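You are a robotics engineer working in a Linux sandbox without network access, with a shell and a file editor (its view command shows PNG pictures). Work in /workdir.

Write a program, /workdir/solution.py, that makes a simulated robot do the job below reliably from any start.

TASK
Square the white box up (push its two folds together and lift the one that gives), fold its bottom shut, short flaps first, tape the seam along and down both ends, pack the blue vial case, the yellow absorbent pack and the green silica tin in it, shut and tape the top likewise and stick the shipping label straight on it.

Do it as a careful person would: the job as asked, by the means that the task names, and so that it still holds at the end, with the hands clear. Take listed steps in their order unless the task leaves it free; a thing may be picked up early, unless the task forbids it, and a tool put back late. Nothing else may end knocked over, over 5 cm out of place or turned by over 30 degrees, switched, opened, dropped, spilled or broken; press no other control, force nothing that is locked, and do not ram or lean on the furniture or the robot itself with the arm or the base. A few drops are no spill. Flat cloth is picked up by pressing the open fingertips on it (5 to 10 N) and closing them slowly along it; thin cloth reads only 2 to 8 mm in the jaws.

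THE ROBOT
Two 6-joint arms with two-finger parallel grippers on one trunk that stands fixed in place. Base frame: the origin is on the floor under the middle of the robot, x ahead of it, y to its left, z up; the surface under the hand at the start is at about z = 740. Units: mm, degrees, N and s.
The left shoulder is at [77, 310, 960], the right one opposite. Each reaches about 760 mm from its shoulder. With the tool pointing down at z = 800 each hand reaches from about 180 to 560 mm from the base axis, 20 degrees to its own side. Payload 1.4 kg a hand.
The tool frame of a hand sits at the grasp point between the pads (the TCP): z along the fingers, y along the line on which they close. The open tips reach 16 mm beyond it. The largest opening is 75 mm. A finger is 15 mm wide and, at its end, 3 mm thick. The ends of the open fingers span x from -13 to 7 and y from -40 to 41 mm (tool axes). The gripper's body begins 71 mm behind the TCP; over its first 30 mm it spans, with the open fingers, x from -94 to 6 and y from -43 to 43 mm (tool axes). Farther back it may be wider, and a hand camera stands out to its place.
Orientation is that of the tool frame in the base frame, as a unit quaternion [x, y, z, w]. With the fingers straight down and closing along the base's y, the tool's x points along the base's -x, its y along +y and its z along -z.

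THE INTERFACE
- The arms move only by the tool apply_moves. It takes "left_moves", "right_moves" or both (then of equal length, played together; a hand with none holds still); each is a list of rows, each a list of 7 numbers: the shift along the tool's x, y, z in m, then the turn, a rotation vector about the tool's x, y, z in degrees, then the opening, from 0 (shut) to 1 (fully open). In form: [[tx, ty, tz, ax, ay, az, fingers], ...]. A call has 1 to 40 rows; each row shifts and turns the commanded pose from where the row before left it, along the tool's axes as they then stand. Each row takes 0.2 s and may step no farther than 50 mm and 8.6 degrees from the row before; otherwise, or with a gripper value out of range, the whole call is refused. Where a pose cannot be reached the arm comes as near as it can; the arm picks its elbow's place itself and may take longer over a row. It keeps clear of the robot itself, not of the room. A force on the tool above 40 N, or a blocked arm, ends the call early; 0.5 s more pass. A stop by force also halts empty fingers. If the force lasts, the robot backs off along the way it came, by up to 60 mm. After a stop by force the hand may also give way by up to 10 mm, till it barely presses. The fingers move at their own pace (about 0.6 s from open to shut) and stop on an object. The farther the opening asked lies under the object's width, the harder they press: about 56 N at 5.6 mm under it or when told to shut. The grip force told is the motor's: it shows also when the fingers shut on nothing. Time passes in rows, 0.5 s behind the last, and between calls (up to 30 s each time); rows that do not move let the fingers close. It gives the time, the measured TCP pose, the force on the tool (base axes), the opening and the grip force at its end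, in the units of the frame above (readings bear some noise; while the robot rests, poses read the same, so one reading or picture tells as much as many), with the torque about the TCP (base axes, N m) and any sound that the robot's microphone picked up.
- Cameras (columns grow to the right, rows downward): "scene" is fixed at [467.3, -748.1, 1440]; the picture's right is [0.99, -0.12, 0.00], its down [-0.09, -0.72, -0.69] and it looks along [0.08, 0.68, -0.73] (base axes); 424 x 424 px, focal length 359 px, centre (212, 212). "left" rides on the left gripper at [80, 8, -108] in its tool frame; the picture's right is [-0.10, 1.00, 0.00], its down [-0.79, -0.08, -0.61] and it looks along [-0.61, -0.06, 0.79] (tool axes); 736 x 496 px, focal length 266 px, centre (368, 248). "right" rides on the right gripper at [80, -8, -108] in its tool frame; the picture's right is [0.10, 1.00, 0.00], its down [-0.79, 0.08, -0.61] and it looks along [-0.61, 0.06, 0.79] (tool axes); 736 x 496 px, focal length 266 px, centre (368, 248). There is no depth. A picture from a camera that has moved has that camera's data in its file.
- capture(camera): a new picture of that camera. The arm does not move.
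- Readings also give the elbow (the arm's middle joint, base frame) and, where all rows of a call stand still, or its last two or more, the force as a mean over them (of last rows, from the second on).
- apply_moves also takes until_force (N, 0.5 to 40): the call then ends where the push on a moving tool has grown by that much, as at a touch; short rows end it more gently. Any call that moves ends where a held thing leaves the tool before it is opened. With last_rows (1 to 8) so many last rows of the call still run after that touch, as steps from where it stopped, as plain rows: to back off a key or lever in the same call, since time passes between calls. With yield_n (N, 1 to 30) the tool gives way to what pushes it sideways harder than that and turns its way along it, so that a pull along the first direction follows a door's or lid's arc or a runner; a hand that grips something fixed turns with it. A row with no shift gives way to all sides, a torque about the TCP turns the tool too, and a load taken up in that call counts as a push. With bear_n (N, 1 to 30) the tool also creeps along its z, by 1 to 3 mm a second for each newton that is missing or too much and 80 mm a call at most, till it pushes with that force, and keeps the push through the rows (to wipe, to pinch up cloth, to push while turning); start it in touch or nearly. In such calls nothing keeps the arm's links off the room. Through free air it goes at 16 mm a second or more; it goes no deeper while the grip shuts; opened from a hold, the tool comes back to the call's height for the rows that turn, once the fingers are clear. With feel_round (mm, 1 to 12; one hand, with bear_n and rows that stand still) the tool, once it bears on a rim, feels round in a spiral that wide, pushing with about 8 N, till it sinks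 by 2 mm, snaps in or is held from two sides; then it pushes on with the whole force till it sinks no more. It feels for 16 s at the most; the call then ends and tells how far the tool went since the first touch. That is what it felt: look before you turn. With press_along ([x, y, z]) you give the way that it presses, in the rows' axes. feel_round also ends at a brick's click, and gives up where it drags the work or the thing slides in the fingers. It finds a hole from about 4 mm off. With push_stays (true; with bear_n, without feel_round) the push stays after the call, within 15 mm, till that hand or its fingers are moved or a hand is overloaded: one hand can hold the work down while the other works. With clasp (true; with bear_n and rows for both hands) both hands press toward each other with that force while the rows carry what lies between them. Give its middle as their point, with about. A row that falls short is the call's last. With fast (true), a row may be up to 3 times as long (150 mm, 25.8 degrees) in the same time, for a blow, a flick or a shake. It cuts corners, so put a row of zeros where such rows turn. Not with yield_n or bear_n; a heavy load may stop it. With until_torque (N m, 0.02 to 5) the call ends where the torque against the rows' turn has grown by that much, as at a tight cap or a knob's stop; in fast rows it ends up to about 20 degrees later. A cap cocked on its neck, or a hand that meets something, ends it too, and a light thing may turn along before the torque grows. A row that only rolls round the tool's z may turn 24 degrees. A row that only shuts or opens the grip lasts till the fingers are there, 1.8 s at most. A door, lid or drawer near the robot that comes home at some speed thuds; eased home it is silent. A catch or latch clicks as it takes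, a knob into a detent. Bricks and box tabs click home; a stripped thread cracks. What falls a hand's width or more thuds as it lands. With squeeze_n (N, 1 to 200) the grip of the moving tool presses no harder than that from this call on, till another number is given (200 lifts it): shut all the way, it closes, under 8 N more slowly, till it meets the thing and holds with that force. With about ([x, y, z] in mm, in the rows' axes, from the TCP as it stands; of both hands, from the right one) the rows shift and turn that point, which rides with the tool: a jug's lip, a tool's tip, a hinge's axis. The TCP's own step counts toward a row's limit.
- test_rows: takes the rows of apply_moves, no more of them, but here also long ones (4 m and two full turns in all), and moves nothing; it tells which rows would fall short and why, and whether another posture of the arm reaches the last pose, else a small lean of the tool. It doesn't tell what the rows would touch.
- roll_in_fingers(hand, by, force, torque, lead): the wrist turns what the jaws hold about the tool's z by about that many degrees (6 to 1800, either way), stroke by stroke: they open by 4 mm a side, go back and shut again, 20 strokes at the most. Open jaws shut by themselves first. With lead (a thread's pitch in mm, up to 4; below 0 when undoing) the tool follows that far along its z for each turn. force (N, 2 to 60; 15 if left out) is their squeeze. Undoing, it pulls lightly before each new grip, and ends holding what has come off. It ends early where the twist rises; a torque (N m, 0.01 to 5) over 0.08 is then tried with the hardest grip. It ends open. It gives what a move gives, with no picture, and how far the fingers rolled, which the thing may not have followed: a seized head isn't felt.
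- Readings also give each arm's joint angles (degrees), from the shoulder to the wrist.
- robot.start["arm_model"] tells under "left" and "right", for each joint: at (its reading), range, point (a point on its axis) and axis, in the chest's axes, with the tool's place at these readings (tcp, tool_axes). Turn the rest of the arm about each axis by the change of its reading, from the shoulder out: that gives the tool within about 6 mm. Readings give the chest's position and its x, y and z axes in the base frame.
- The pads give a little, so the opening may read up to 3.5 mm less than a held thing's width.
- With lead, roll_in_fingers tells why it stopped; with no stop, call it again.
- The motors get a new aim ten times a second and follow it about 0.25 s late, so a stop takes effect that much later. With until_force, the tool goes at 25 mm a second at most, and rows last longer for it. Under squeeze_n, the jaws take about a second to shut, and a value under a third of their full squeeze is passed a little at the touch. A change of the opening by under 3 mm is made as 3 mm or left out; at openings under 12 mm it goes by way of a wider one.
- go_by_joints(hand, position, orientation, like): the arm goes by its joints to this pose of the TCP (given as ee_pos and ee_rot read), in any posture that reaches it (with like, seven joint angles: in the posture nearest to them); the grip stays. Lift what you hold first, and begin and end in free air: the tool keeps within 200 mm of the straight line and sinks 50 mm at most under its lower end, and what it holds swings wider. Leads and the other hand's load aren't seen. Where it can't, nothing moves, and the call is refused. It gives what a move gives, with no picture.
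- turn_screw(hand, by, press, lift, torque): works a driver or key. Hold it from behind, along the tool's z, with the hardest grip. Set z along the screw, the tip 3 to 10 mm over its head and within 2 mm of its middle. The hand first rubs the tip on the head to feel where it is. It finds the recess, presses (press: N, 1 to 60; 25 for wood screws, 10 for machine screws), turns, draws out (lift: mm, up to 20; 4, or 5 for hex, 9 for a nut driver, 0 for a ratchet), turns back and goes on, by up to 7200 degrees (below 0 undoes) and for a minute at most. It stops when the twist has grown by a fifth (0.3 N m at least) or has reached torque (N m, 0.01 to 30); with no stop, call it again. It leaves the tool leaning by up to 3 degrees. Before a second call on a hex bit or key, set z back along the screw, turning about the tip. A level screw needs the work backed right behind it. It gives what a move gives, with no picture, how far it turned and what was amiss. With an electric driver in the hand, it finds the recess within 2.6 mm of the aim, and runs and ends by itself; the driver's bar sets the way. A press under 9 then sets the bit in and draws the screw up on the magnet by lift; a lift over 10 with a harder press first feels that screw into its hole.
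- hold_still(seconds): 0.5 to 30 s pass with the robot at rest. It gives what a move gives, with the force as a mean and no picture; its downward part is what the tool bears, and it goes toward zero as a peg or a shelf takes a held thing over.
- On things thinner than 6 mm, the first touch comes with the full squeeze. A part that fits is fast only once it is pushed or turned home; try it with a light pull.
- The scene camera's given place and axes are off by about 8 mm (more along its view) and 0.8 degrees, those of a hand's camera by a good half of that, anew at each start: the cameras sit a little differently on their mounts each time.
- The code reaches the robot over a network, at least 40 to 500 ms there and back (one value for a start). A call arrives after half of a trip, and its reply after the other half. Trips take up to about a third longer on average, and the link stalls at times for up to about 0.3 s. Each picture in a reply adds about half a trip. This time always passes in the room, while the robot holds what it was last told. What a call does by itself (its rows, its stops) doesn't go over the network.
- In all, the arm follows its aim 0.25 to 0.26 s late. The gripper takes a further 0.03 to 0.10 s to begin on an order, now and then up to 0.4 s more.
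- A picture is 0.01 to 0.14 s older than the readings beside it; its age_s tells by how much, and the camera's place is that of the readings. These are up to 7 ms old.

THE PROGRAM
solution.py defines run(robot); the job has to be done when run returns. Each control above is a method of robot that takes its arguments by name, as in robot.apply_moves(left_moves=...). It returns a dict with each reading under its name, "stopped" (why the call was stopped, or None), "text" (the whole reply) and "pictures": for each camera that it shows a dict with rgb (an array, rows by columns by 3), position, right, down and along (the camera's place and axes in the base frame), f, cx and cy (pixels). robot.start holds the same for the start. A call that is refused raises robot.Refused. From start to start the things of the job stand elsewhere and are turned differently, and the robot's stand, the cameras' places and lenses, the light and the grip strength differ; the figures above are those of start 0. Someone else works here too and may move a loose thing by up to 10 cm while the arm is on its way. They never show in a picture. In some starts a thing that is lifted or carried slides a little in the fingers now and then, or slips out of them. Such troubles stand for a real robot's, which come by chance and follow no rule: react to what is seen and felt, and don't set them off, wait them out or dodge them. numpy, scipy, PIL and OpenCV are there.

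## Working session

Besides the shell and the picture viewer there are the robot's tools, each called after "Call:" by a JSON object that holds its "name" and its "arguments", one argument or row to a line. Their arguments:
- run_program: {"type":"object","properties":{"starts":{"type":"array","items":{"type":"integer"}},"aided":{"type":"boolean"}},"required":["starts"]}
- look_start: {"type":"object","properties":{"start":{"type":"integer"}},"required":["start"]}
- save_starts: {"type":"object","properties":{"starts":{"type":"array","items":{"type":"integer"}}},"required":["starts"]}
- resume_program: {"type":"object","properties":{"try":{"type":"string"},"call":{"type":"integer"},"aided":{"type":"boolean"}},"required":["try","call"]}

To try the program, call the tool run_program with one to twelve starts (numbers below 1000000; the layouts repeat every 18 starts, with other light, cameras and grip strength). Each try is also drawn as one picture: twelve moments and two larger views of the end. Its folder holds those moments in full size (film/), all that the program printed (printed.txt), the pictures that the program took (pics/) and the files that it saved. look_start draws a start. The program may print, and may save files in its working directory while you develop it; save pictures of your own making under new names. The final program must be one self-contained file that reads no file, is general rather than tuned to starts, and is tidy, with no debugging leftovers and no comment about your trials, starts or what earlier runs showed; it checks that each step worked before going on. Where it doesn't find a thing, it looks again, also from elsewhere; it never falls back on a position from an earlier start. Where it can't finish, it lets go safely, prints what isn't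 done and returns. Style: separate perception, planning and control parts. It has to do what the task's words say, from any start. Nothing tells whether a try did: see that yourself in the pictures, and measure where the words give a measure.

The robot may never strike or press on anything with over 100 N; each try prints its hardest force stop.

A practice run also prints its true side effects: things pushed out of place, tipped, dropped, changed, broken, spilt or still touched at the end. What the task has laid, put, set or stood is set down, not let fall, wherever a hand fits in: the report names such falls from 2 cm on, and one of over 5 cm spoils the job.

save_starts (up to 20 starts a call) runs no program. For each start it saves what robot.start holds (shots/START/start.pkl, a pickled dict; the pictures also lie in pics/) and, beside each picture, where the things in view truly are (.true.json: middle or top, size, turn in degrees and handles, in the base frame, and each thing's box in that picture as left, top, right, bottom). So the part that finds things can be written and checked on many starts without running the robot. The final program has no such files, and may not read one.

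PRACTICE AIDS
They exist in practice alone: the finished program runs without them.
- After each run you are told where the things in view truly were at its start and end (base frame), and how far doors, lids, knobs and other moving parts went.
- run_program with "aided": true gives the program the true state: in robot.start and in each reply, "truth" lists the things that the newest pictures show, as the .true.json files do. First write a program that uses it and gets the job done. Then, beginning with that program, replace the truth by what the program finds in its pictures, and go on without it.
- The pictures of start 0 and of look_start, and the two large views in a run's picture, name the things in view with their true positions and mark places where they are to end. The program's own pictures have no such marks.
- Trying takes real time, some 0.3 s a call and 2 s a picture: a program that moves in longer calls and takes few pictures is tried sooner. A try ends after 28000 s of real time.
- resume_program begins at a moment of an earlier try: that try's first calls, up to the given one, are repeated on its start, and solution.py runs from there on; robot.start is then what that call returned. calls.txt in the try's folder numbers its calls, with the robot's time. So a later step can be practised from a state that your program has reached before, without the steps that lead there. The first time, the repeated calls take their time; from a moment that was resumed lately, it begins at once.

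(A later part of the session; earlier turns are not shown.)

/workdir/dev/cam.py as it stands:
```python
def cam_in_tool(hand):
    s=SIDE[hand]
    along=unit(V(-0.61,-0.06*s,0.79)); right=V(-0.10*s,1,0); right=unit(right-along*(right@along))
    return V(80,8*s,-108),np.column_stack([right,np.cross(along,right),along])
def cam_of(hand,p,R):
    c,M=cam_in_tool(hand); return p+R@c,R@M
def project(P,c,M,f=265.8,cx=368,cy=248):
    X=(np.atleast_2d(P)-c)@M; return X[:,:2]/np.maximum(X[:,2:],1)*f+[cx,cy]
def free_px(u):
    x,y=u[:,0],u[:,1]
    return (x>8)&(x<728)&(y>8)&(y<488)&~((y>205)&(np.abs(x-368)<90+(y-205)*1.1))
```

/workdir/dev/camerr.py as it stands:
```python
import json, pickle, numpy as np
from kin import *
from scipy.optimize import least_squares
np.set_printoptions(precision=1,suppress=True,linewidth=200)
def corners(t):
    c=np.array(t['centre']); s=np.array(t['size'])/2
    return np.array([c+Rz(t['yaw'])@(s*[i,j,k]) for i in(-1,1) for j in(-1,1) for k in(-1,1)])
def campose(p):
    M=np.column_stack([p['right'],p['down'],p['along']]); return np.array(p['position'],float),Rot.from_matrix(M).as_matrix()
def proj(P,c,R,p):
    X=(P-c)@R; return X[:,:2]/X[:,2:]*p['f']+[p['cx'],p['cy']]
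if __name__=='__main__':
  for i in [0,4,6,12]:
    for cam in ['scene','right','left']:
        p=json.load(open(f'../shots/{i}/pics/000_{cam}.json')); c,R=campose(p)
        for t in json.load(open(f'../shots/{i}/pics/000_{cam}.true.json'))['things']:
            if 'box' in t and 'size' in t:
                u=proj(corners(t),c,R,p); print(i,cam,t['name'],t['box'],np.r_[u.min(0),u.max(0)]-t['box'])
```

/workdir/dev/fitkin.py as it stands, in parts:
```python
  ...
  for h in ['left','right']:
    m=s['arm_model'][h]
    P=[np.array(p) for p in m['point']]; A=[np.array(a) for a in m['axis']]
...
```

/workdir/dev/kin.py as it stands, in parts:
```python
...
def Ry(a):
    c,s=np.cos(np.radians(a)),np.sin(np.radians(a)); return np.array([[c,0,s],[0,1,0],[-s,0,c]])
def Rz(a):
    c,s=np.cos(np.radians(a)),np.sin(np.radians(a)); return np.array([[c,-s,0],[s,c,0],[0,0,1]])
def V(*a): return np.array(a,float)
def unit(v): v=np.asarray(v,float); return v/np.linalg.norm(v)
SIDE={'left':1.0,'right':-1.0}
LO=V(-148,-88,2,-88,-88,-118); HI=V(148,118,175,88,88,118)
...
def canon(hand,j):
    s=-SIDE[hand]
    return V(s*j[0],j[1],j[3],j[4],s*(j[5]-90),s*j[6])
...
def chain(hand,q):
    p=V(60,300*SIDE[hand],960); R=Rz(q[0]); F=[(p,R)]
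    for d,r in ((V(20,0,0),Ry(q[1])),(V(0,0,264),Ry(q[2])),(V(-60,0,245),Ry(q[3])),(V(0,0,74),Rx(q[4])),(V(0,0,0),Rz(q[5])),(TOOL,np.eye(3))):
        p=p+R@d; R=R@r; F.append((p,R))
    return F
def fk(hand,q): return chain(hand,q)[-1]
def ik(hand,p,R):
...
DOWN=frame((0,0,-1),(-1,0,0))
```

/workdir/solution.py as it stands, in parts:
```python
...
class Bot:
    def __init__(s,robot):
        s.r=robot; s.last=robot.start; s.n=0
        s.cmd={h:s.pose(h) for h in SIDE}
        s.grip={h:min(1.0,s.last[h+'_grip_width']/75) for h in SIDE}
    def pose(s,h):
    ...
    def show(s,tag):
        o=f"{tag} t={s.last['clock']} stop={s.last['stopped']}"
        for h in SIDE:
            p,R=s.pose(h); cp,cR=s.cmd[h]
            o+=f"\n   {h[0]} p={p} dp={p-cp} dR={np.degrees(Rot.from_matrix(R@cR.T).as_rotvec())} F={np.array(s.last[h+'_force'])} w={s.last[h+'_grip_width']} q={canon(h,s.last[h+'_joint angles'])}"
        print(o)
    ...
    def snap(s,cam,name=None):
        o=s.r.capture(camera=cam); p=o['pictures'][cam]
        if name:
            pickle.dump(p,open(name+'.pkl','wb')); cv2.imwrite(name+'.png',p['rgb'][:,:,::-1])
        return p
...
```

View /workdir/v/a.png

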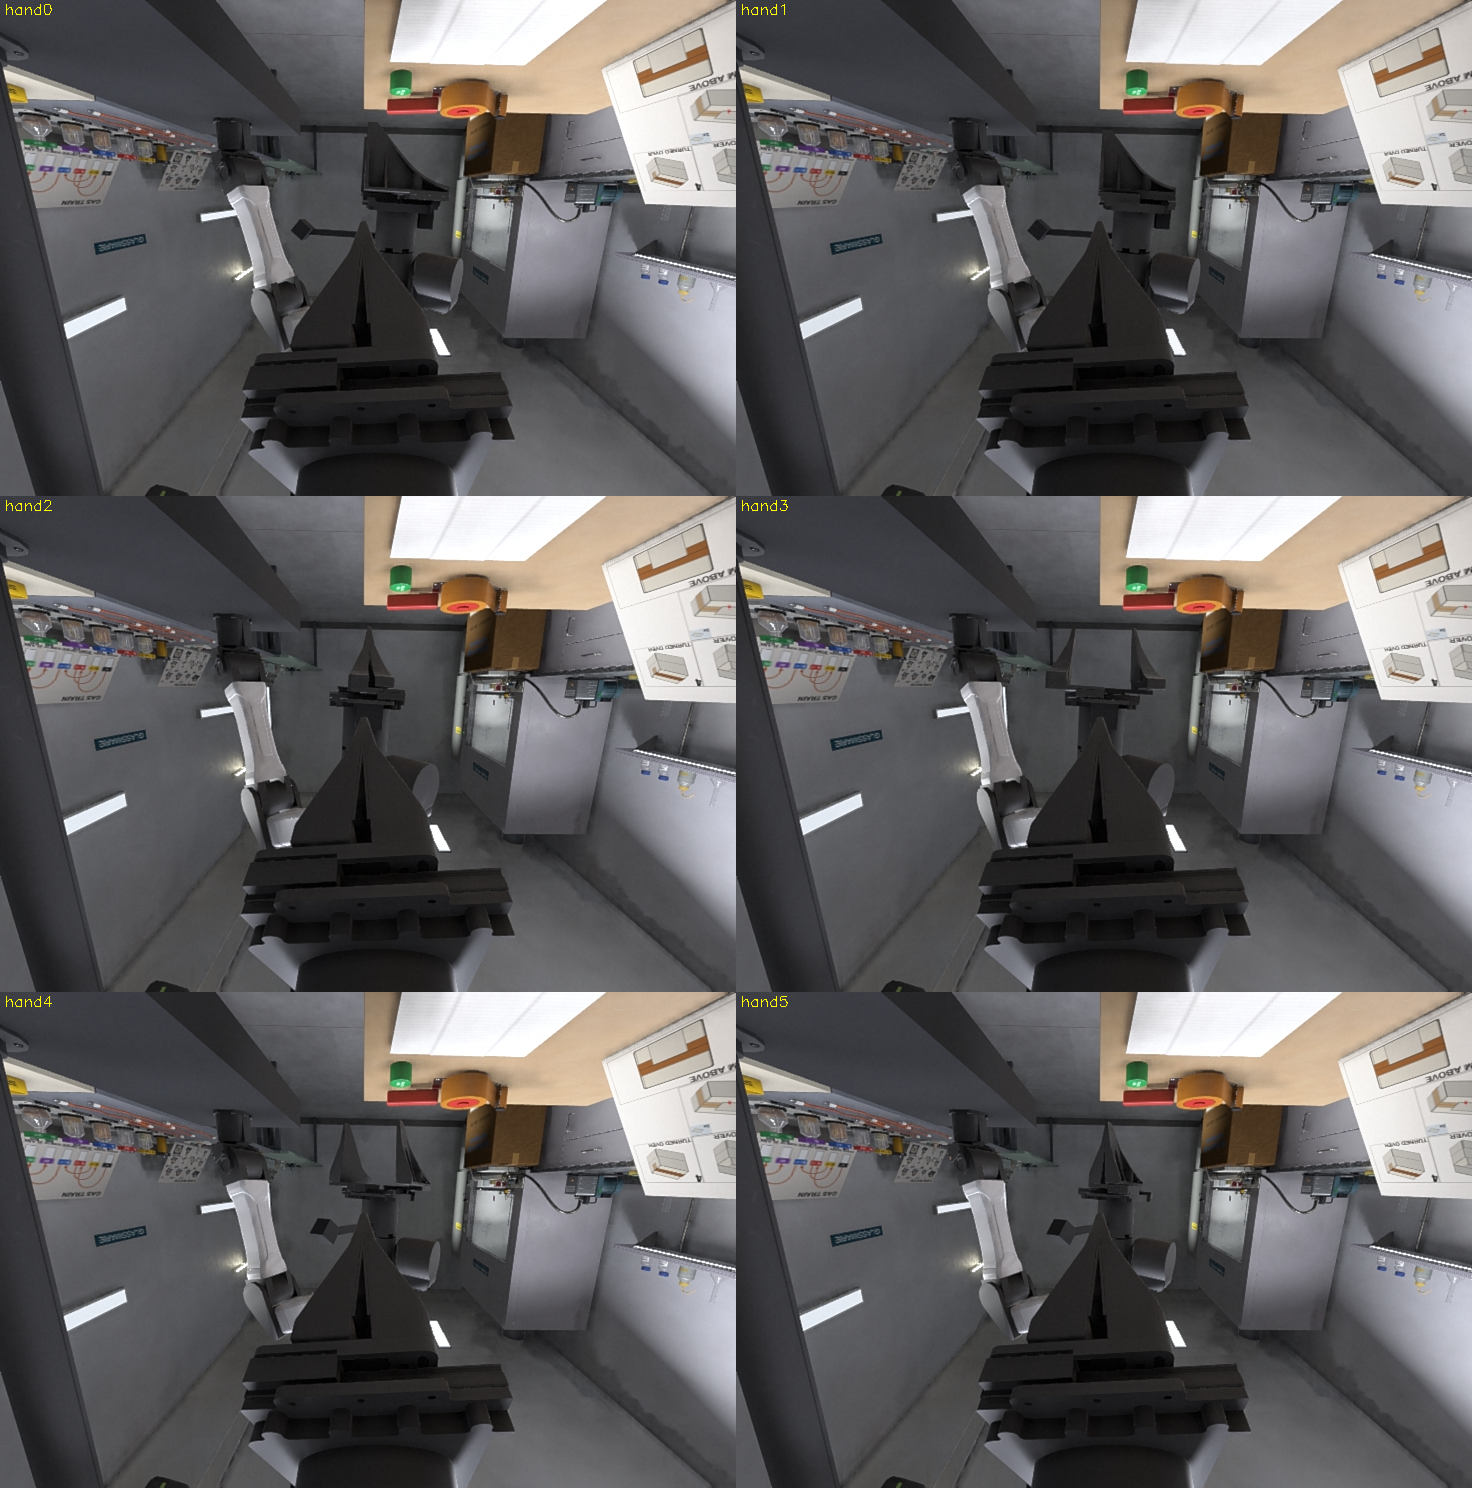

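```bash
cd /workdir; R=runs/005_start4; python3 -c "
import cv2,numpy as np
ims=[]
for i in (0,2,3):
    im=cv2.imread(f'$R/hand{i}.png')[110:330,285:475][::-1,::-1]
    im=np.clip((im/255.)**0.6*1.5,0,1)*255
    ims.append(cv2.resize(im.astype(np.uint8),None,fx=2.7,fy=2.7,interpolation=cv2.INTER_CUBIC))
cv2.imwrite('v/a.png',np.hstack(ims))
"
cd dev; cat > calfit.py <<'EOF'
import pickle, cv2, numpy as np
from kin import *
exec(open('cam.py').read())
from camerr import campose
from scipy.optimize import least_squares
np.set_printoptions(precision=1,suppress=True,linewidth=200)
log=pickle.load(open('../runs/005_start4/calib.pkl','rb'))
ims=[]
for hand,j,pose,q,q0,pic in log[::4]:
    im=pic['rgb'][:,:,::-1].copy(); c,M=campose(pic)
    P=np.array([[369,-283,753],[369,83,748],[621,83,748],[621,-283,753]],float)
    cv2.polylines(im,[project(P,c,M).astype(np.int32)],True,(0,0,255),1); ims.append(cv2.resize(im,None,fx=.66,fy=.66,interpolation=cv2.INTER_AREA))
cv2.imwrite('../v/b.png',np.vstack([np.hstack(ims[i:i+3]) for i in (0,3,6)]))
EOF
python3 calfit.py
```

```text
(no output)
```

View /workdir/v/a.png

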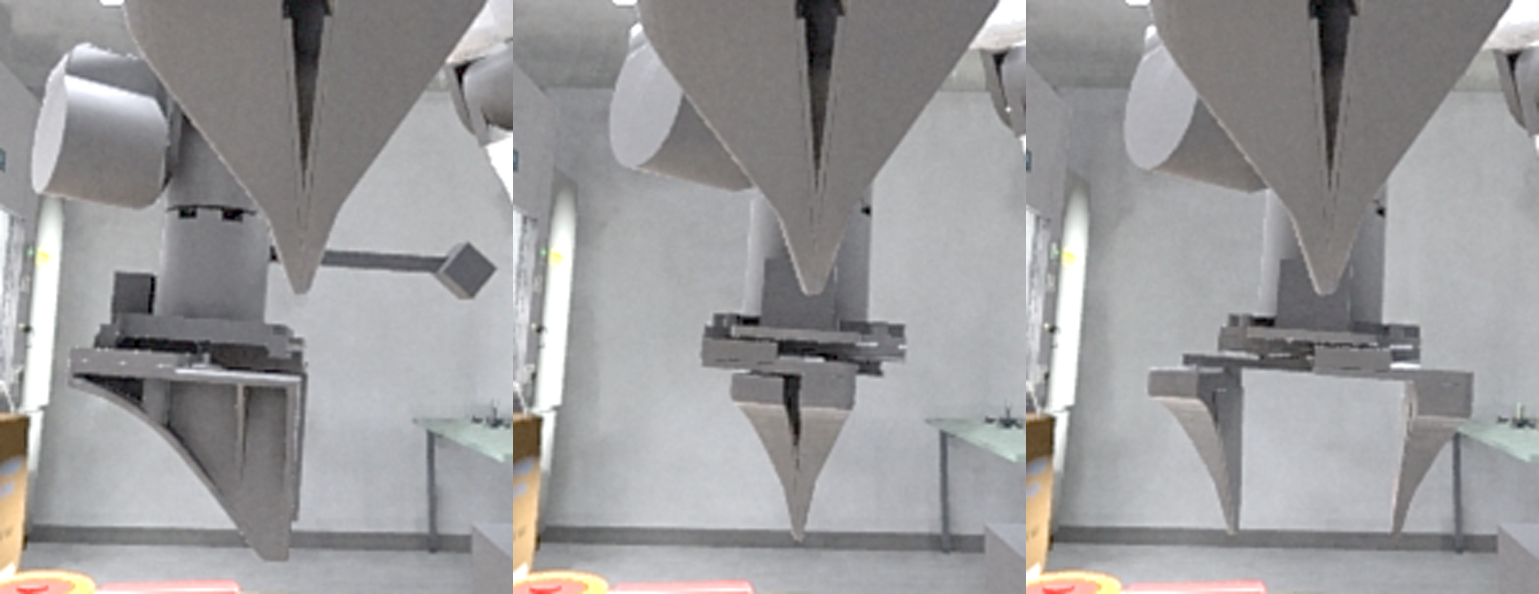

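View /workdir/v/b.png

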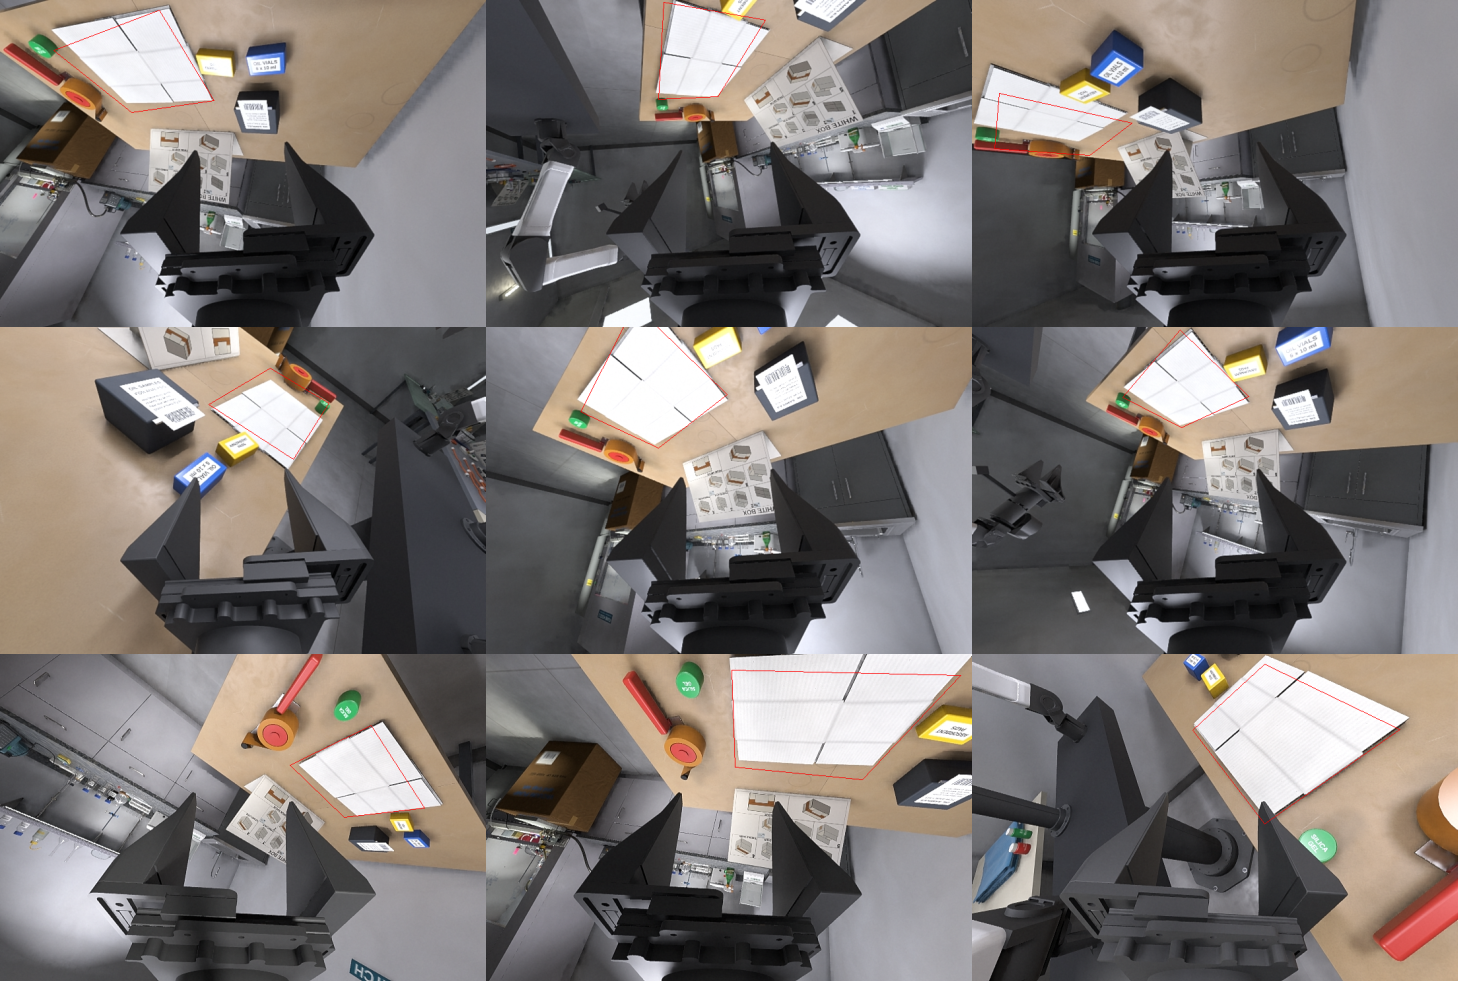

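```bash
cd /workdir/dev; cat > calfit.py <<'EOF'
import pickle, cv2, numpy as np, sys
from kin import *
exec(open('cam.py').read())
from camerr import campose
from scipy.optimize import least_squares
from scipy.ndimage import map_coordinates, gaussian_filter
np.set_printoptions(precision=1,suppress=True,linewidth=200)
log=pickle.load(open('../runs/005_start4/calib.pkl','rb'))
def segs(d=(0,0,0,0)):
    # outline of the upper layer, anticlockwise seen from above
    zl=lambda y: 747.5+(85-y)/150*5.3
    return [((369,-70,753),(369,-282,753)),((372,-283,753),(440,-283,753)),((550,-283,753),(618,-283,753)),((621,-282,753),(621,-70,753)),
            ((618,-60,zl(-60)),(618,80,zl(80))),((615,83,zl(83)),(548,83,zl(83))),((442,83,zl(83)),(375,83,zl(83))),((372,80,zl(80)),(372,-60,zl(-60)))]
def sample(S,step=8):
    P=[];T=[];I=[]
    for k,(a,b) in enumerate(S):
        a=V(*a);b=V(*b);n=int(np.linalg.norm(b-a)/step)
        for t in (np.arange(n)+.5)/n: P.append(a+(b-a)*t);T.append(unit(b-a));I.append(k)
    return np.array(P),np.array(T),np.array(I)
P,T,I=sample(segs()); N=np.cross(T,[0,0,1.])
out=[];ims=[]
for hand,j,pose,q,q0,pic in log:
    c0,M0=campose(pic); g=gaussian_filter(pic['rgb'][:,:,2].astype(float),0.7)
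    tcp=pose[0]
    def cm(x):
        R=Rot.from_rotvec(np.radians(x[:3])).as_matrix(); return tcp+x[3:]+R@(c0-tcp),R@M0
    # coarse: rotation search
    rng=np.random.default_rng(0); best=(-1e9,None)
    gb=gaussian_filter(pic['rgb'][:,:,2].astype(float),2)
    def score(x):
        c,M=cm(x); a=project(P-N*7,c,M); b=project(P+N*7,c,M)
        return np.minimum(map_coordinates(gb,a.T[::-1],order=1)-map_coordinates(gb,b.T[::-1],order=1,mode='nearest'),70).mean()
    X=np.c_[rng.normal(0,3.5,(2500,3)),np.zeros((2500,3))]; sc=np.array([score(x) for x in X]); x=X[sc.argmax()]; s=sc.max()
    for it in range(600):
        y=x+np.r_[rng.normal(0,.6,3),rng.normal(0,2,3)]; t=score(y)
        if t>s: x,s=y,t
    for rg in (8,5,3,2.5):
        c,M=cm(x); u=project(P,c,M); t=project(P+T,c,M)-u; n=np.c_[t[:,1],-t[:,0]]; n/=np.linalg.norm(n,axis=1)[:,None]
        n*=np.sign(((project(P+N,c,M)-u)*n).sum(1))[:,None]
        ss=np.arange(-rg,rg+.01,.25); pts=u[:,None]+n[:,None]*ss[None,:,None]
        pr=map_coordinates(g,pts.transpose(2,0,1)[::-1]-0.5,order=3); d=pr[:,:-2]-pr[:,2:]; k=d.argmax(1)
        ok=(d.max(1)>8)&(u>3).all(1)&(u[:,0]<733)&(u[:,1]<493); e=u+n*ss[k+1][:,None]
        f=lambda x: np.r_[((project(P,*cm(x))-e)*n).sum(1)[ok],x[3:]/50]
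        r=least_squares(f,x,loss='soft_l1',f_scale=.4); x=r.x
    res=r.fun[:-3]; 
    R=pose[1]
    print(hand,canon(hand,j),'rot',x[:3],'in tool',R.T@x[:3],'tcp',x[3:],'rms %.2f'%np.median(np.abs(res)),ok.sum(),[round(float(np.median(res[I[ok]==k])),1) if (I[ok]==k).any() else None for k in range(8)])
    out.append((hand,canon(hand,j),q0,c0,M0,*cm(x),np.median(np.abs(res)),ok.sum(),pose))
pickle.dump(out,open('calposes.pkl','wb'))
EOF
python3 calfit.py
```

```text
left [12.2 -0.4 80.5 77.9 20.6 18.3] rot [-3.2  2.9  5.3] in tool [ 0.7  1.1 -6.7] tcp [-7.   2.9  0.5] rms 0.26 118 [-0.3, -0.0, 0.3, -0.5, 0.2, -0.1, 0.2, 0.3]
left [24.5 33.8 84.9 41.3 61.8 75.3] rot [-3.7  5.4  2.5] in tool [ 0.6 -0.  -6.9] tcp [-3.8  3.1 -3.8] rms 0.17 118 [-0.2, 0.0, 0.2, -0.0, 0.1, 0.0, -0.0, 0.3]
left [34.9 -3.  82.  83.4 28.9 64.9] rot [-4.1  2.1  5.2] in tool [ 1.1 -0.1 -6.9] tcp [-7.4  2.5 -1.9] rms 0.23 118 [-0.2, 0.0, 0.2, -0.2, 0.3, -0.1, 0.2, 0.2]
left [ 14.8  19.6 108.4  57.6  59.5  33.2] rot [-1.5  5.6  3. ] in tool [ 0.5  0.1 -6.5] tcp [-4.4  5.7  2.7] rms 0.25 118 [-0.2, 0.2, -0.0, -0.2, 0.3, -0.3, 0.2, 0.3]
left [ 11.2 -18.5 100.4  70.8  43.3  67.5] rot [-3.1  4.6  4.2] in tool [ 0.4  0.2 -6.9] tcp [-6.3  8.8 -4. ] rms 0.25 117 [-0.3, 0.1, 0.3, -0.3, 0.2, -0.0, 0.2, 0.2]
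left [ 18.8 -11.  103.3  77.7  44.8  63.5] rot [-2.6  4.4  4.2] in tool [ 0.6  0.  -6.5] tcp [-6.1  5.1 -2.2] rms 0.22 118 [-0.3, 0.1, -0.0, -0.2, 0.3, -0.2, 0.2, 0.2]
left [12.5 43.9 61.7 65.1 53.3 54.5] rot [-1.8  5.8  3.4] in tool [ 0.7  0.6 -6.9] tcp [-4.2  6.4 -0.1] rms 0.22 99 [-0.0, 0.1, 0.2, -0.1, -0.0, 0.0, None, 0.2]
left [-45.5   9.3  61.3  81.4 -12.2 -20.5] rot [-1.4  2.6  5. ] in tool [-0.5  2.  -5.5] tcp [-5.5  4.6 -0.3] rms 0.25 111 [-0.3, -0.1, 0.5, -0.2, 0.2, -0.1, 0.2, 0.5]
left [32.8 22.1 85.6 48.6 37.2 61.2] rot [-4.9  3.2  3.7] in tool [ 1.7  0.2 -6.7] tcp [ 4.  -0.2 -6.3] rms 0.25 118 [0.5, -0.0, 0.0, 0.1, 0.0, 0.1, -0.1, -0.7]
left [21.5 41.8 45.4 78.2 15.3 48.7] rot [-3.4  0.8  5. ] in tool [ 1.4 -0.9 -5.9] tcp [-4.6 -7.7 -9.3] rms 0.18 71 [None, 0.0, 4.0, -0.1, -0.0, None, 0.0, -0.1]
left [-10.8  -2.   69.4  77.5  -6.1  32.8] rot [-3.5  1.5  4.8] in tool [ 1.   1.1 -6. ] tcp [-7.   4.9 -4.1] rms 0.25 118 [-0.3, -0.0, 0.3, -0.3, 0.3, 0.0, 0.2, 0.3]
left [ 6.8 42.7 62.9 84.2 67.9  0.2] rot [-1.1  6.3  1.5] in tool [ 0.6  1.1 -6.4] tcp [1.  6.6 1.6] rms 0.15 118 [-0.0, 0.1, 0.2, -0.0, 0.1, 0.1, -0.0, 1.2]
left [ 38.4  38.5 110.3  63.1  67.6 -78.2] rot [-4.2  4.9  1.8] in tool [-0.9  1.4 -6.5] tcp [13.3  6.2  2.7] rms 0.01 118 [0.0, 0.0, 0.0, 0.0, 0.0, -0.0, -0.0, -0.2]
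left [26.4  4.4 96.1 61.5 24.7 30.5] rot [-3.8  2.5  5.4] in tool [ 1.   0.7 -7. ] tcp [-7.3  0.  -0.9] rms 0.25 104 [-0.3, 0.3, 0.0, -0.2, 0.2, -0.2, 0.3, 0.3]
left [-23.3  -1.5  76.7  54.6   6.3  60.8] rot [-3.4  3.9  3.6] in tool [ 1.5  0.6 -6.2] tcp [  0.3  11.9 -10.3] rms 0.22 118 [0.0, -0.0, 0.2, -0.3, 0.2, 0.0, 0.0, -1.5]
left [ 48.2 -13.5 125.9  23.5  57.4  80.8] rot [-6.9  2.1  2.7] in tool [ 0.1 -0.3 -7.7] tcp [-5.2  3.6 -7.7] rms 0.24 118 [-0.2, 0.2, 0.2, -0.3, 0.3, -0.1, 0.2, 0.2]
left [-6.1 16.5 52.2 83.6 15.5 25. ] rot [-2.9  4.   4.1] in tool [ 1.8  1.5 -6. ] tcp [ 4.8  7.8 -6.8] rms 0.22 105 [0.4, -0.1, 0.0, -0.0, -0.0, 0.1, -0.5, -1.0]
left [38.  33.5 88.1 54.8 65.3 72. ] rot [-4.4  4.9  2.5] in tool [ 0.5 -0.2 -7. ] tcp [-5.1  2.7 -0.5] rms 0.04 99 [-0.0, -0.0, 0.2, -0.0, 0.0, 0.0, 0.2, 0.6]
left [  4.7  14.8 130.5 -28.3  38.9  55.5] rot [-4.4  4.7  2.2] in tool [ 0.8  0.8 -6.7] tcp [-4.3  8.2 -7.8] rms 0.24 111 [-0.3, 0.2, 0.2, -0.2, 0.0, 0.0, 0.0, 0.2]
left [ 14.3  -6.2 128.9  28.3  48.8  50.2] rot [-3.3  4.9  3.6] in tool [ 0.4  0.4 -6.8] tcp [-7.2  5.  -3. ] rms 0.24 118 [-0.2, 0.2, 0.3, -0.3, 0.2, -0.0, 0.1, 0.2]
left [20.3 -8.9 91.  81.6 43.1 49.9] rot [-3.3  4.3  4.1] in tool [ 0.8  0.2 -6.7] tcp [-7.1  4.4 -1.6] rms 0.24 118 [-0.3, 0.1, 0.2, -0.3, 0.2, -0.2, 0.2, 0.2]
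left [ 19.4  18.4 111.1  73.9  48.9 -40.5] rot [-1.3  5.2  3.6] in tool [ 0.1  1.3 -6.3] tcp [7.9 6.1 8. ] rms 0.25 118 [-0.3, -0.0, 0.3, -0.2, 0.2, 0.0, 0.0, 0.8]
right [-30.9  10.9  93.6  47.2 -29.5 -67.8] rot [ 0.9 -0.8 -2.8] in tool [ 1.6 -0.4  2.5] tcp [ 0.4 -1.3 -2.7] rms 0.15 118 [-0.2, -0.1, 0.1, -0.1, 0.2, -0.1, -0.1, 0.4]
right [ 18.7 -10.6 125.9  29.9   6.2  14.1] rot [ 0.9 -1.7 -2.9] in tool [ 0.9 -2.   2.7] tcp [1.5 1.1 3.3] rms 0.02 85 [None, -0.0, -0.0, 0.0, 0.0, 0.1, -0.0, -0.0]
right [-44.5   0.3  68.4  83.2 -24.7 -73.5] rot [ 0.8 -1.2 -2.7] in tool [ 1.4 -0.5  2.6] tcp [ 1.3 -9.3 -3.3] rms 0.21 118 [-0.2, -0.1, -0.0, -0.2, 0.3, -0.0, -0.0, 0.2]
right [-47.4  13.9  88.4  68.  -25.9 -47.8] rot [ 0.  -0.3 -2.4] in tool [ 1.  -0.7  2.1] tcp [ 3.6 -4.1 -4.9] rms 0.24 104 [-0.0, -0.0, 0.0, 0.0, 0.0, -0.0, 0.0, 0.5]
right [ -6.8  22.4  50.1  80.   -5.1 -39.3] rot [ 0.9 -1.7 -2.7] in tool [ 1.4 -1.3  2.7] tcp [ 5.3 -3.2 -2. ] rms 0.04 95 [-0.3, None, -0.0, -0.0, 0.2, 0.0, 0.0, 0.3]
right [-37.2  34.7  91.7  24.5 -57.  -76.7] rot [ 1.2  0.4 -2.2] in tool [1.4 0.1 2.1] tcp [-1.9  3.7 -0.5] rms 0.01 99 [-0.0, -0.0, -0.1, 0.0, 0.0, -0.0, 0.0, 0.0]
right [24.9 -4.8 88.4 78.  21.  27.9] rot [ 0.7 -2.5 -2.7] in tool [ 0.4 -1.9  3.2] tcp [6.4 1.8 2.2] rms 0.20 82 [-0.1, -0.2, 0.5, -0.0, -0.0, 0.1, -0.0, None]
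right [ -8.8  13.7  81.7  72.5 -20.3  -7.8] rot [-0.5 -0.6 -2.5] in tool [ 1.1 -1.3  2. ] tcp [ 5.2 -2.5 -2.5] rms 0.20 109 [-0.3, -0.2, 0.5, 0.0, 0.2, -0.0, -0.0, 0.2]
right [12.5  8.8 87.4 68.   1.5 19.3] rot [ 0.1 -1.6 -2.9] in tool [ 0.5 -1.8  2.8] tcp [ 6.3 -1.5 -0.5] rms 0.19 103 [-0.0, -0.1, 0.3, 0.0, 0.0, 0.2, -0.0, 0.9]
right [ 26.9  -5.8  81.   69.6 -13.5  56.9] rot [ 0.5 -0.2 -2.6] in tool [-0.2 -1.6  2.2] tcp [6.1 0.8 4.5] rms 0.22 118 [-0.3, -0.2, 0.5, -0.2, 0.2, 0.0, 0.1, 0.3]
right [-39.6  23.7 114.5  81.4 -52.5  80. ] rot [-0.3  1.   0.1] in tool [ 0.1 -0.7  0.7] tcp [ -5.    0.1 -10.6] rms 0.22 113 [-0.0, 0.1, 0.0, -0.1, 0.0, 0.3, -0.0, -1.8]
right [-35.4  32.7  48.4  72.9 -43.3 -96.6] rot [ 1.2 -0.4 -2.9] in tool [1.9 0.3 2.6] tcp [-4.6 -3.2 -5. ] rms 0.24 118 [0.2, 0.1, 0.0, -0.0, -0.2, 0.2, 0.3, -0.5]
right [ -1.6 -13.3 130.1  36.1 -37.   -3.4] rot [-0.3  0.1 -2.6] in tool [ 1.5 -1.1  1.8] tcp [ 2.1 -1.1  1.6] rms 0.24 118 [-0.3, -0.2, 0.4, -0.0, 0.0, 0.2, -0.0, 0.2]
right [ -40.9   21.3   94.4   77.7  -45.3 -103.8] rot [-0.5  0.4 -1.6] in tool [1.1 0.5 1.1] tcp [-1.2  0.  -5.5] rms 0.04 118 [-0.0, -0.0, 0.0, -0.0, 0.0, -0.0, -0.0, 0.4]
right [-48.   46.1  79.2  19.  -65.6 -91.3] rot [ 2.5  0.4 -1.9] in tool [1.2 0.  2.9] tcp [ -1.4 -14.5  -8.1] rms 0.24 103 [0.0, 0.2, 1.9, -0.0, -0.2, 0.4, 0.2, 0.0]
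right [ -48.2   34.5   65.5   72.   -66.  -103.6] rot [ 1.3  0.6 -1.6] in tool [1.  0.  1.9] tcp [-4.5  2.6 -6.8] rms 0.26 118 [0.3, 0.1, -0.1, -0.0, -0.2, 0.1, 0.3, -1.0]
right [ -47.7    6.7  110.1   60.   -64.3 -103.1] rot [ 1.   0.8 -1.3] in tool [0.6 0.1 1.7] tcp [-2.1 -0.4 -3.3] rms 0.18 118 [-0.2, -0.2, 0.0, 0.0, 0.3, 0.0, -0.0, 0.3]
right [-45.5   6.5 112.6  62.1 -50.7 -93.1] rot [ 0.3  0.5 -1.8] in tool [1.  0.2 1.6] tcp [-0.9 -1.7 -3.1] rms 0.20 118 [-0.3, -0.1, -0.0, -0.0, 0.0, -0.0, -0.0, 0.2]
right [-39.1  10.9 122.9   9.3 -55.4 -63.3] rot [ 1.5 -0.1 -2.1] in tool [ 1.5 -0.4  2.1] tcp [-1.   1.2  0.5] rms 0.02 118 [-0.2, -0.0, 0.0, 0.0, 0.0, 0.0, -0.1, 0.2]
right [-19.9  -3.   89.   76.7 -60.1  22.1] rot [-0.1  1.3 -1.4] in tool [ 0.7 -0.8  1.7] tcp [ 4.2 -7.1 -0.1] rms 0.20 108 [-0.3, -0.2, 0.4, -0.0, 0.2, 0.0, 0.0, 0.5]
right [-20.6   0.7 103.9  52.6 -24.9 -22.3] rot [-1.5 11.8 -3.5] in tool [ 2.5 10.9  5.4] tcp [48.5  2.3  7.3] rms 0.22 34 [None, -0.0, None, None, 0.7, -0.6, 0.4, 0.0]
right [-48.3  15.9 122.    3.5 -48.  -70.3] rot [ 1.8 -0.7 -2.4] in tool [ 1.6 -0.4  2.6] tcp [-0.4  4.2 -1.3] rms 0.01 82 [-0.0, 0.0, -0.1, 0.0, 0.0, 0.0, 0.1, None]
```

```bash
cd /workdir/dev; cat > calba.py <<'EOF'
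import pickle, cv2, numpy as np, sys, time
from kin import *
exec(open('cam.py').read())
from camerr import campose
from scipy.optimize import least_squares
from scipy.sparse import lil_matrix
np.set_printoptions(precision=2,suppress=True,linewidth=200)
log=pickle.load(open('../runs/005_start4/calib.pkl','rb')); cp=pickle.load(open('calposes.pkl','rb'))
keep=[i for i in range(len(log)) if cp[i][8]>50]
log=[log[i] for i in keep]; cp=[cp[i] for i in keep]
sift=cv2.SIFT_create(1500,contrastThreshold=0.02,enable_precise_upscale=True)
yy,xx=np.mgrid[:496,:736]; mask=(~((yy>200)&(np.abs(xx-368)<110+(yy-200)*1.0)&(np.abs(xx-368)<240))).astype(np.uint8)*255
F=[]
for l in log:
    k,d=sift.detectAndCompute(cv2.cvtColor(l[5]['rgb'],cv2.COLOR_RGB2GRAY),mask)
    d=np.sqrt(d/d.sum(1,keepdims=True)); F.append((np.array([p.pt for p in k])+0.5,d))
def rays(u): 
    r=np.c_[(u-[368,248])/265.8,np.ones(len(u))]; return r/np.linalg.norm(r,axis=1)[:,None]
pairs=[]
for i in range(len(log)):
    for j in range(i):
        D=2-2*F[i][1]@F[j][1].T; o=np.argpartition(D,1,axis=1)[:,:2]; r=np.arange(len(D))
        ok=(D[r,o[:,0]]<0.55*D[r,o[:,1]])&(D.argmin(0)[o[:,0]]==r)
        a=rays(F[i][0][ok]); b=rays(F[j][0][o[ok,0]])
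        t=unit(cp[i][5]-cp[j][5]); A=a@cp[i][6].T; B=b@cp[j][6].T
        e=np.cross(A,B)@t/np.sqrt((np.cross(A,t)**2).sum(1)+(np.cross(B,t)**2).sum(1))*266
        g=np.abs(e)<6
        if g.sum()>8: pairs.append((i,j,a[g],b[g]))
I=np.concatenate([[p[0]]*len(p[2]) for p in pairs]);J=np.concatenate([[p[1]]*len(p[2]) for p in pairs])
A=np.vstack([p[2] for p in pairs]);B=np.vstack([p[3] for p in pairs]); print(len(pairs),len(A))
pickle.dump((I,J,A,B,cp),open('calmatch.pkl','wb'))
EOF
time python3 calba.py; cat > calba2.py <<'EOF'
import pickle, numpy as np
from kin import *
exec(open('cam.py').read())
from scipy.optimize import least_squares
np.set_printoptions(precision=2,suppress=True,linewidth=200)
I,J,A,B,cp=pickle.load(open('calmatch.pkl','rb')); n=len(cp)
def epi(C,M):
    a=np.einsum('nij,nj->ni',M[I],A); b=np.einsum('nij,nj->ni',M[J],B); t=C[I]-C[J]; t/=np.linalg.norm(t,axis=1)[:,None]
    return (np.cross(a,b)*t).sum(1)/np.sqrt((np.cross(a,t)**2).sum(1)+(np.cross(b,t)**2).sum(1))*266
BP=np.array([[369,-283,753],[372,83,748],[618,83,748],[621,-283,753]],float)
C1=np.array([c[5] for c in cp]);M1=np.array([c[6] for c in cp])
U=np.array([project(BP,c,M) for c,M in zip(C1,M1)])
def boxres(C,M): return np.clip(np.array([project(BP,c,m) for c,m in zip(C,M)])-U,-50,50).ravel()
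def free(x):
    x=x.reshape(n,6); return C1+x[:,3:],Rot.from_rotvec(np.radians(x[:,:3])).as_matrix()@M1
def f(x):
    C,M=free(x); return np.r_[epi(C,M),boxres(C,M)*0.7]
r=least_squares(f,np.zeros(6*n),loss='cauchy',f_scale=.4,max_nfev=12,x_scale=np.tile([.2,.2,.2,1,1,1],n))
C2,M2=free(r.x); print('free',np.median(np.abs(epi(C2,M2))),np.median(np.abs(boxres(C2,M2))))
pickle.dump((C2,M2),open('calfree.pkl','wb'))
EOF
time python3 calba2.py
```

```text
272 7029
free 0.21301431008400654 0.1948425348763294
real	0m5.341s
user	0m7.692s
sys	0m0.513s

real	0m7.914s
user	0m10.957s
sys	0m0.185s
```

```bash
cd /workdir/dev; cat > calba3.py <<'EOF'
import pickle, numpy as np
from kin import *
exec(open('cam.py').read())
from scipy.optimize import least_squares
np.set_printoptions(precision=2,suppress=True,linewidth=200)
I,J,A,B,cp=pickle.load(open('calmatch.pkl','rb')); C2,M2=pickle.load(open('calfree.pkl','rb'))
AX=[2,1,1,1,0,2]
def grav(hand,q):
    F=chain(hand,q); pts=[((F[1][0]+F[2][0])/2,1.47,1),((F[2][0]+F[3][0])/2,0.98,2),((F[3][0]+F[4][0])/2,0.47,3),(F[4][0]+F[4][1]@V(0,0,10),0.4,4),(F[5][0]+F[5][1]@V(5,0,70),0.65,5)]
    t=np.zeros(6)
    for j in range(6):
        p,R=F[j]; ax=R[:,AX[j]]
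        for c,m,l in pts:
            if l>=j: t[j]+=ax@np.cross((c-p)/1000,[0,0,-9.81*m])
    return t
for hand in SIDE:
    idx=[i for i,c in enumerate(cp) if c[0]==hand]
    Q=np.array([ik(hand,*cp[i][9]) for i in idx]); Qj=np.array([cp[i][1] for i in idx]); S=np.array([np.sign(cp[i][1]-cp[i][2]) for i in idx]); G=np.array([grav(hand,q) for q in Q])
    print(hand,'ik vs joints',np.abs(Q-Qj).max(0))
    # nominal camera
    d=np.array([np.r_[cp[i][9][1].T@(cp[i][3]-cp[i][9][0]),np.degrees(Rot.from_matrix((cp[i][9][1]@cam_in_tool(hand)[1]).T@cp[i][4]).as_rotvec())] for i in idx]); print(d.mean(0),d.std(0))
    def res(x,w=5):
        o=[]
        for k,i in enumerate(idx):
            q=Qj[k]+x[:6]+G[k]*x[12:18]+S[k]*x[18:24]+np.tanh(G[k]*5)*x[24:30]+x[30:36]*(Qj[k]-Qj.mean(0))/100
            p,R=fk(hand,q); c,M=cam_of(hand,p,R); c=c+R@x[6:9]; M=M@Rot.from_rotvec(np.radians(x[9:12])).as_matrix()
            o.append(np.r_[C2[i]-c,w*np.degrees(Rot.from_matrix(M2[i]@M.T).as_rotvec())])
        return np.array(o)
    for name,use in (('off',[0]),('off+cam',[0,1]),('+sag',[0,1,2]),('+back',[0,1,3]),('+gback',[0,1,4]),('+scale',[0,1,5]),('all',[0,1,2,3,4,5])):
        m=np.repeat([k in use for k in range(6)],6)
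        r=least_squares(lambda x:np.r_[res(x*m).ravel(),x*0.3],np.zeros(36),loss='soft_l1')
        e=res(r.x*m,1); print(' ',name,np.sqrt((e**2).mean(0)),'med',np.median(np.abs(e),0),r.x[m])
EOF
python3 calba3.py
```

```text
left ik vs joints [0.09 0.17 0.21 0.28 0.12 0.35]
[  80.16    7.25 -108.55    0.1     0.02   -0.07] [0.57 0.58 0.42 0.05 0.06 0.07]
  off [2.47 2.59 1.93 0.34 0.28 0.44] med [1.51 1.5  0.83 0.19 0.19 0.24] [ 1.18  0.61 -0.81  2.12  0.43 -4.79]
  off+cam [1.66 1.29 1.3  0.28 0.21 0.21] med [1.37 0.75 1.03 0.17 0.14 0.16] [ 0.4   0.68 -0.7   1.25  0.5  -4.24  4.2  -0.39 -5.18  0.39  0.93 -1.16]
  +sag [1.42 1.22 1.29 0.25 0.17 0.2 ] med [1.3  0.67 1.13 0.16 0.13 0.15] [ 0.33  0.79 -1.9   1.18  0.5  -4.15  4.24 -0.32 -5.4   0.4   1.1  -1.21  0.   -0.01  0.23  0.23 -0.15  1.76]
  +back [1.62 1.07 1.19 0.25 0.22 0.18] med [1.31 0.55 0.74 0.14 0.18 0.13] [ 0.35  0.76 -0.73  1.17  0.56 -4.36  4.36 -0.42 -5.86  0.42  0.94 -1.08 -0.09 -0.06 -0.08 -0.03 -0.03 -0.13]
  +gback [1.54 1.26 1.45 0.25 0.18 0.2 ] med [1.26 0.7  1.31 0.16 0.14 0.15] [ 0.35  0.36 -0.37  1.16  0.48 -4.2   4.32 -0.35 -5.35  0.41  1.04 -1.18 -0.    0.36 -0.37  0.16 -0.09  1.23]
  +scale [1.78 1.22 1.11 0.25 0.14 0.19] med [1.39 0.67 0.67 0.18 0.1  0.14] [ 0.39  0.73 -0.78  1.27  0.52 -4.3   4.47 -0.41 -5.34  0.41  0.92 -1.1  -0.01 -0.42 -0.31 -0.58  0.06 -0.29]
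  all [1.51 1.05 1.05 0.23 0.15 0.14] med [1.08 0.61 0.5  0.14 0.11 0.11] [ 0.33  1.3  -1.46  1.4   0.34 -4.18  4.66 -0.33 -5.32  0.43  1.05 -1.21 -0.   -0.28  0.41  0.14  0.22  0.19 -0.12 -0.03 -0.05  0.03 -0.02 -0.06  0.    1.3  -1.46 -0.18 -0.37  0.99  0.38  3.6  -0.17
 -0.48 -0.36 -0.28]
right ik vs joints [0.07 0.1  0.2  0.18 0.13 0.2 ]
[  79.55   -7.92 -108.95    0.01   -0.01    0.12] [0.5  0.56 0.26 0.07 0.11 0.07]
  off [1.48 3.27 2.98 0.75 0.26 0.43] med [0.88 0.98 2.18 0.51 0.2  0.19] [-0.01 -0.82  1.41 -2.28  0.34  3.18]
  off+cam [1.77 3.18 2.14 0.31 0.34 0.31] med [0.68 1.13 1.76 0.16 0.09 0.25] [ 0.3  -0.23  0.88 -1.73  0.71  2.89  0.72  0.97 -1.87 -0.58 -0.54 -0.34]
  +sag [1.58 3.28 1.85 0.29 0.31 0.28] med [0.83 1.02 1.32 0.12 0.14 0.19] [ 0.3  -0.64  2.79 -2.06  0.83  2.93  0.41  1.01 -2.24 -0.46 -0.53 -0.35 -0.    0.05 -0.36  0.47 -0.76  3.26]
  +back [1.72 3.24 2.08 0.29 0.31 0.28] med [0.49 1.09 1.38 0.17 0.07 0.21] [ 0.3  -0.23  0.81 -1.74  0.67  3.06  0.85  1.05 -1.88 -0.51 -0.5  -0.43 -0.1   0.1   0.07  0.    0.08 -0.16]
  +gback [1.83 3.29 2.16 0.3  0.26 0.26] med [0.69 1.43 1.74 0.11 0.06 0.18] [ 0.31 -0.14  0.46 -1.98  0.86  2.98  0.75  1.02 -1.81 -0.55 -0.46 -0.35  0.   -0.14  0.46  0.21 -0.19  2.68]
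  +scale [1.76 3.33 2.16 0.32 0.17 0.29] med [0.72 0.75 1.05 0.11 0.09 0.17] [ 0.31 -0.25  0.87 -1.98  0.6   3.14  1.3   1.08 -2.62 -0.32 -0.41 -0.45 -0.55  0.35 -0.13 -0.33  0.52 -0.46]
  all [1.4  3.45 1.94 0.26 0.19 0.27] med [0.61 1.1  1.14 0.11 0.11 0.17] [ 0.27 -0.35  1.35 -2.27  0.66  3.25  0.9   1.19 -2.43 -0.38 -0.34 -0.54  0.    0.07 -0.37  0.15 -1.92  0.13 -0.07  0.01  0.03  0.04  0.11 -0.1  -0.   -0.35  1.35  0.39  0.6   0.67 -0.42 -0.38  0.33
  0.15  0.09 -0.41]
```

```bash
cd /workdir/dev && cat > lib0.py <<'EOF'
import pickle, cv2
np.set_printoptions(precision=1,suppress=True,linewidth=200)
OFF={'left':V(0.4,0.68,-0.7,1.25,0.5,-4.24),'right':V(0.3,-0.23,0.88,-1.73,0.71,2.89)}
def tilt(az,t,yaw=0):
    """tool pointing down with the camera toward azimuth yaw+180, then tipped by t so that it points toward azimuth az"""
    return Rz(az)@Ry(-t)@Rz(-az)@Rz(yaw)@DOWN
class Bot:
    def __init__(s,robot):
        s.r=robot; s.last=robot.start; s.n=0; s.verbose=True
        if 'left_ee_pos' not in s.last: s.last=robot.hold_still(seconds=0.5)
        s.sync()
        s.grip={h:(min(1.0,s.last[h+'_grip_width']/75) if s.last[h+'_gripper_force']<3 else 0.0) for h in SIDE}
    def sync(s,hands=SIDE):
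        if not hasattr(s,'cmd'): s.cmd={}
        for h in hands: s.cmd[h]=s.pose(h)
    def raw(s,h):
        return np.array(s.last[h+'_ee_pos'],float),Rot.from_quat(s.last[h+'_ee_rot']).as_matrix()
    def pose(s,h):
        return fk(h,ik(h,*s.raw(h))+OFF[h])
    def toraw(s,h,p,R):
        q=ik(h,p,R)
        if q is None: raise ValueError(f'{h} unreachable {p}')
        q=q-OFF[h]
        if (q<LO).any() or (q>HI).any(): print('   LIMIT',h,q)
        return fk(h,q)
    def show(s,tag,hands=SIDE):
        o=f"{tag} t={s.last['clock']} stop={s.last['stopped']}"
        extra=[f'{k}: {v}' for k,v in s.last.items() if not k.startswith(('left','right','chest','clock','text','pictures','stopped','truth','arm_model'))]
        for h in hands:
            p,R=s.pose(h); cp,cR=s.cmd[h]
            o+=f" | {h[0]} p={p} dp={p-cp} F={np.array(s.last[h+'_force'])} w={s.last[h+'_grip_width']}"
        if s.verbose or s.last['stopped']: print(o,*extra)
    def move(s,left=None,right=None,step=40,turn=7,tag='',**kw):
        W={h:w for h,w in (('left',left),('right',right)) if w is not None}
        W={h:([w] if isinstance(w,tuple) else w) for h,w in W.items()}
        rows={h:[] for h in W}; cur={h:s.cmd[h] for h in W}; prev={h:s.toraw(h,*s.cmd[h]) for h in W}
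        for k in range(max(len(w) for w in W.values())):
            n=1; seg={}
            for h,w in W.items():
                p,R,g=w[min(k,len(w)-1)]; p0,R0=cur[h]
                p=p0 if p is None else np.asarray(p,float); R=R0 if R is None else R
                rv=Rot.from_matrix(R0.T@R).as_rotvec(); seg[h]=(p0,R0,p,rv,g)
                n=max(n,int(np.ceil(np.linalg.norm(p-p0)/step)),int(np.ceil(np.degrees(np.linalg.norm(rv))/turn)))
                cur[h]=(p,R)
            for h,(p0,R0,p,rv,g) in seg.items():
                if g is not None: s.grip[h]=g
                for i in range(1,n+1):
                    a,A=prev[h]; c,C=prev[h]=s.toraw(h,p0+(p-p0)*i/n,R0@Rot.from_rotvec(rv*i/n).as_matrix())
                    rows[h].append([*map(float,A.T@(c-a)/1000),*map(float,np.degrees(Rot.from_matrix(A.T@C).as_rotvec())),float(s.grip[h])])
        N=len(next(iter(rows.values())))
        for a in range(0,N,40):
            s.last=s.r.apply_moves(**{h+'_moves':r[a:a+40] for h,r in rows.items()},**kw)
            if s.last['stopped']: break
        s.cmd.update(cur); s.show(tag,W)
        if s.last['stopped']: s.sync(W)
        return s.last
    def goq(s,**tg):
        Q={h:(ik(h,*s.cmd[h]),ik(h,t[0],t[1]) if len(t)==3 else t[0],t[-1]) for h,t in tg.items()}
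        n=int(max(np.abs(b-a).max() for a,b,g in Q.values())/5)+1
        return s.move(**{h:[(*fk(h,a+(b-a)*(i+1)/n),g) for i in range(n)] for h,(a,b,g) in Q.items()},tag='goq')
    def snap(s,cam,name=None):
        o=s.r.capture(camera=cam); p=o['pictures'][cam]; s.truth=o.get('truth')
        if name:
            p['q']={h:canon(h,s.last[h+'_joint angles']) for h in SIDE}; p['truth']=s.truth
            pickle.dump(p,open(name+'.pkl','wb')); cv2.imwrite(name+'.png',p['rgb'][:,:,::-1])
        return p
    def look(s,tag='',cam='scene'):
        s.n+=1; s.snap(cam,f's{s.n:02d}{tag}'); T=s.truth or []
        if isinstance(T,dict): T=T['things']
        o=f'   [{s.n}{tag}]'
        for t in T:
            n=t['name']
            if n in('white box','red tape gun'): o+=f" {n.split()[-1]} {t['centre']} yaw {t['yaw']} tilt {t['tilt']};"
            elif 'now' in t: o+=f" {''.join(w[0] for w in n.split()[2:])}={t['now']:.0f}"+(f"{t['centre']}" if 'wall' in n else '')
            elif 'tape' in n: o+=' '+str(t)
        print(o.replace('.0',''))
        return {t['name']:t for t in T}
EOF
cat > e1.py <<'EOF'
def run(robot):
    b=Bot(robot)
    RL=tilt(-90,35,0); RR=tilt(90,35,0)
    L=V(495,85,752); Rr=V(495,-285,752)
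    b.move(left=(L+V(0,25,120),RL,0),right=(Rr+V(0,-25,120),RR,0),tag='over')
    b.move(left=(L+V(0,22,20),RL,0),right=(Rr+V(0,-22,20),RR,0),tag='near')
    b.move(left=(L+V(0,22,-10),RL,0),step=3,until_force=5,tag='touch'); print(b.last['text'][:300])
    b.move(left=(None,None,0),tag='still')
    b.move(right=(Rr+V(0,-22,-10),RR,0),step=3,until_force=5,tag='touch')
    b.move(right=(None,None,0),tag='still')
    zl=b.cmd['left'][0][2]+2; zr=b.cmd['right'][0][2]+2
    b.move(left=(V(495,105,zl),RL,0),right=(V(495,-305,zr),RR,0),tag='up')
    for d in (8,12,16,20):
        b.move(left=(V(495,105-d,zl),RL,0),right=(V(495,-305+d,zr),RR,0),step=4,tag='in')
    b.look()
    for a in (5,10,20,35,50,70,90):
        b.move(right=(V(495,-135-150*np.cos(np.radians(a)),zr+150*np.sin(np.radians(a))),RR,0),step=5,tag=f'a{a}')
        b.look()
    b.move(right=(b.cmd['right'][0]+V(0,-100,0),RR,0),step=10,tag='away'); b.look()
    b.last=robot.hold_still(seconds=10); b.look()
EOF
cat > mk <<'EOF'
#!/bin/sh
cd /workdir/dev; cat kin.py cam.py lib0.py "$@" > ../solution.py; python3 -m py_compile ../solution.py
EOF
chmod +x mk; ./mk e1.py; python3 -c "
exec(open('../solution.py').read())
for h,p,R in (('left',V(495,105,752),tilt(-90,35)),('right',V(495,-305,752),tilt(90,35)),('right',V(495,-135,900),tilt(90,35)),('left',V(495,110,872),tilt(-90,35))): print(ik(h,p,R))"
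```

```text
[-11.7  63.2  68.3  40.3  34.2 -14.2]
[-11.8  68.7  57.   62.4 -34.2 -14.4]
[  8.3  50.9  56.6  66.7 -34.6  10.1]
[-11.2  52.4  60.4  59.5  34.2 -13.6]
```

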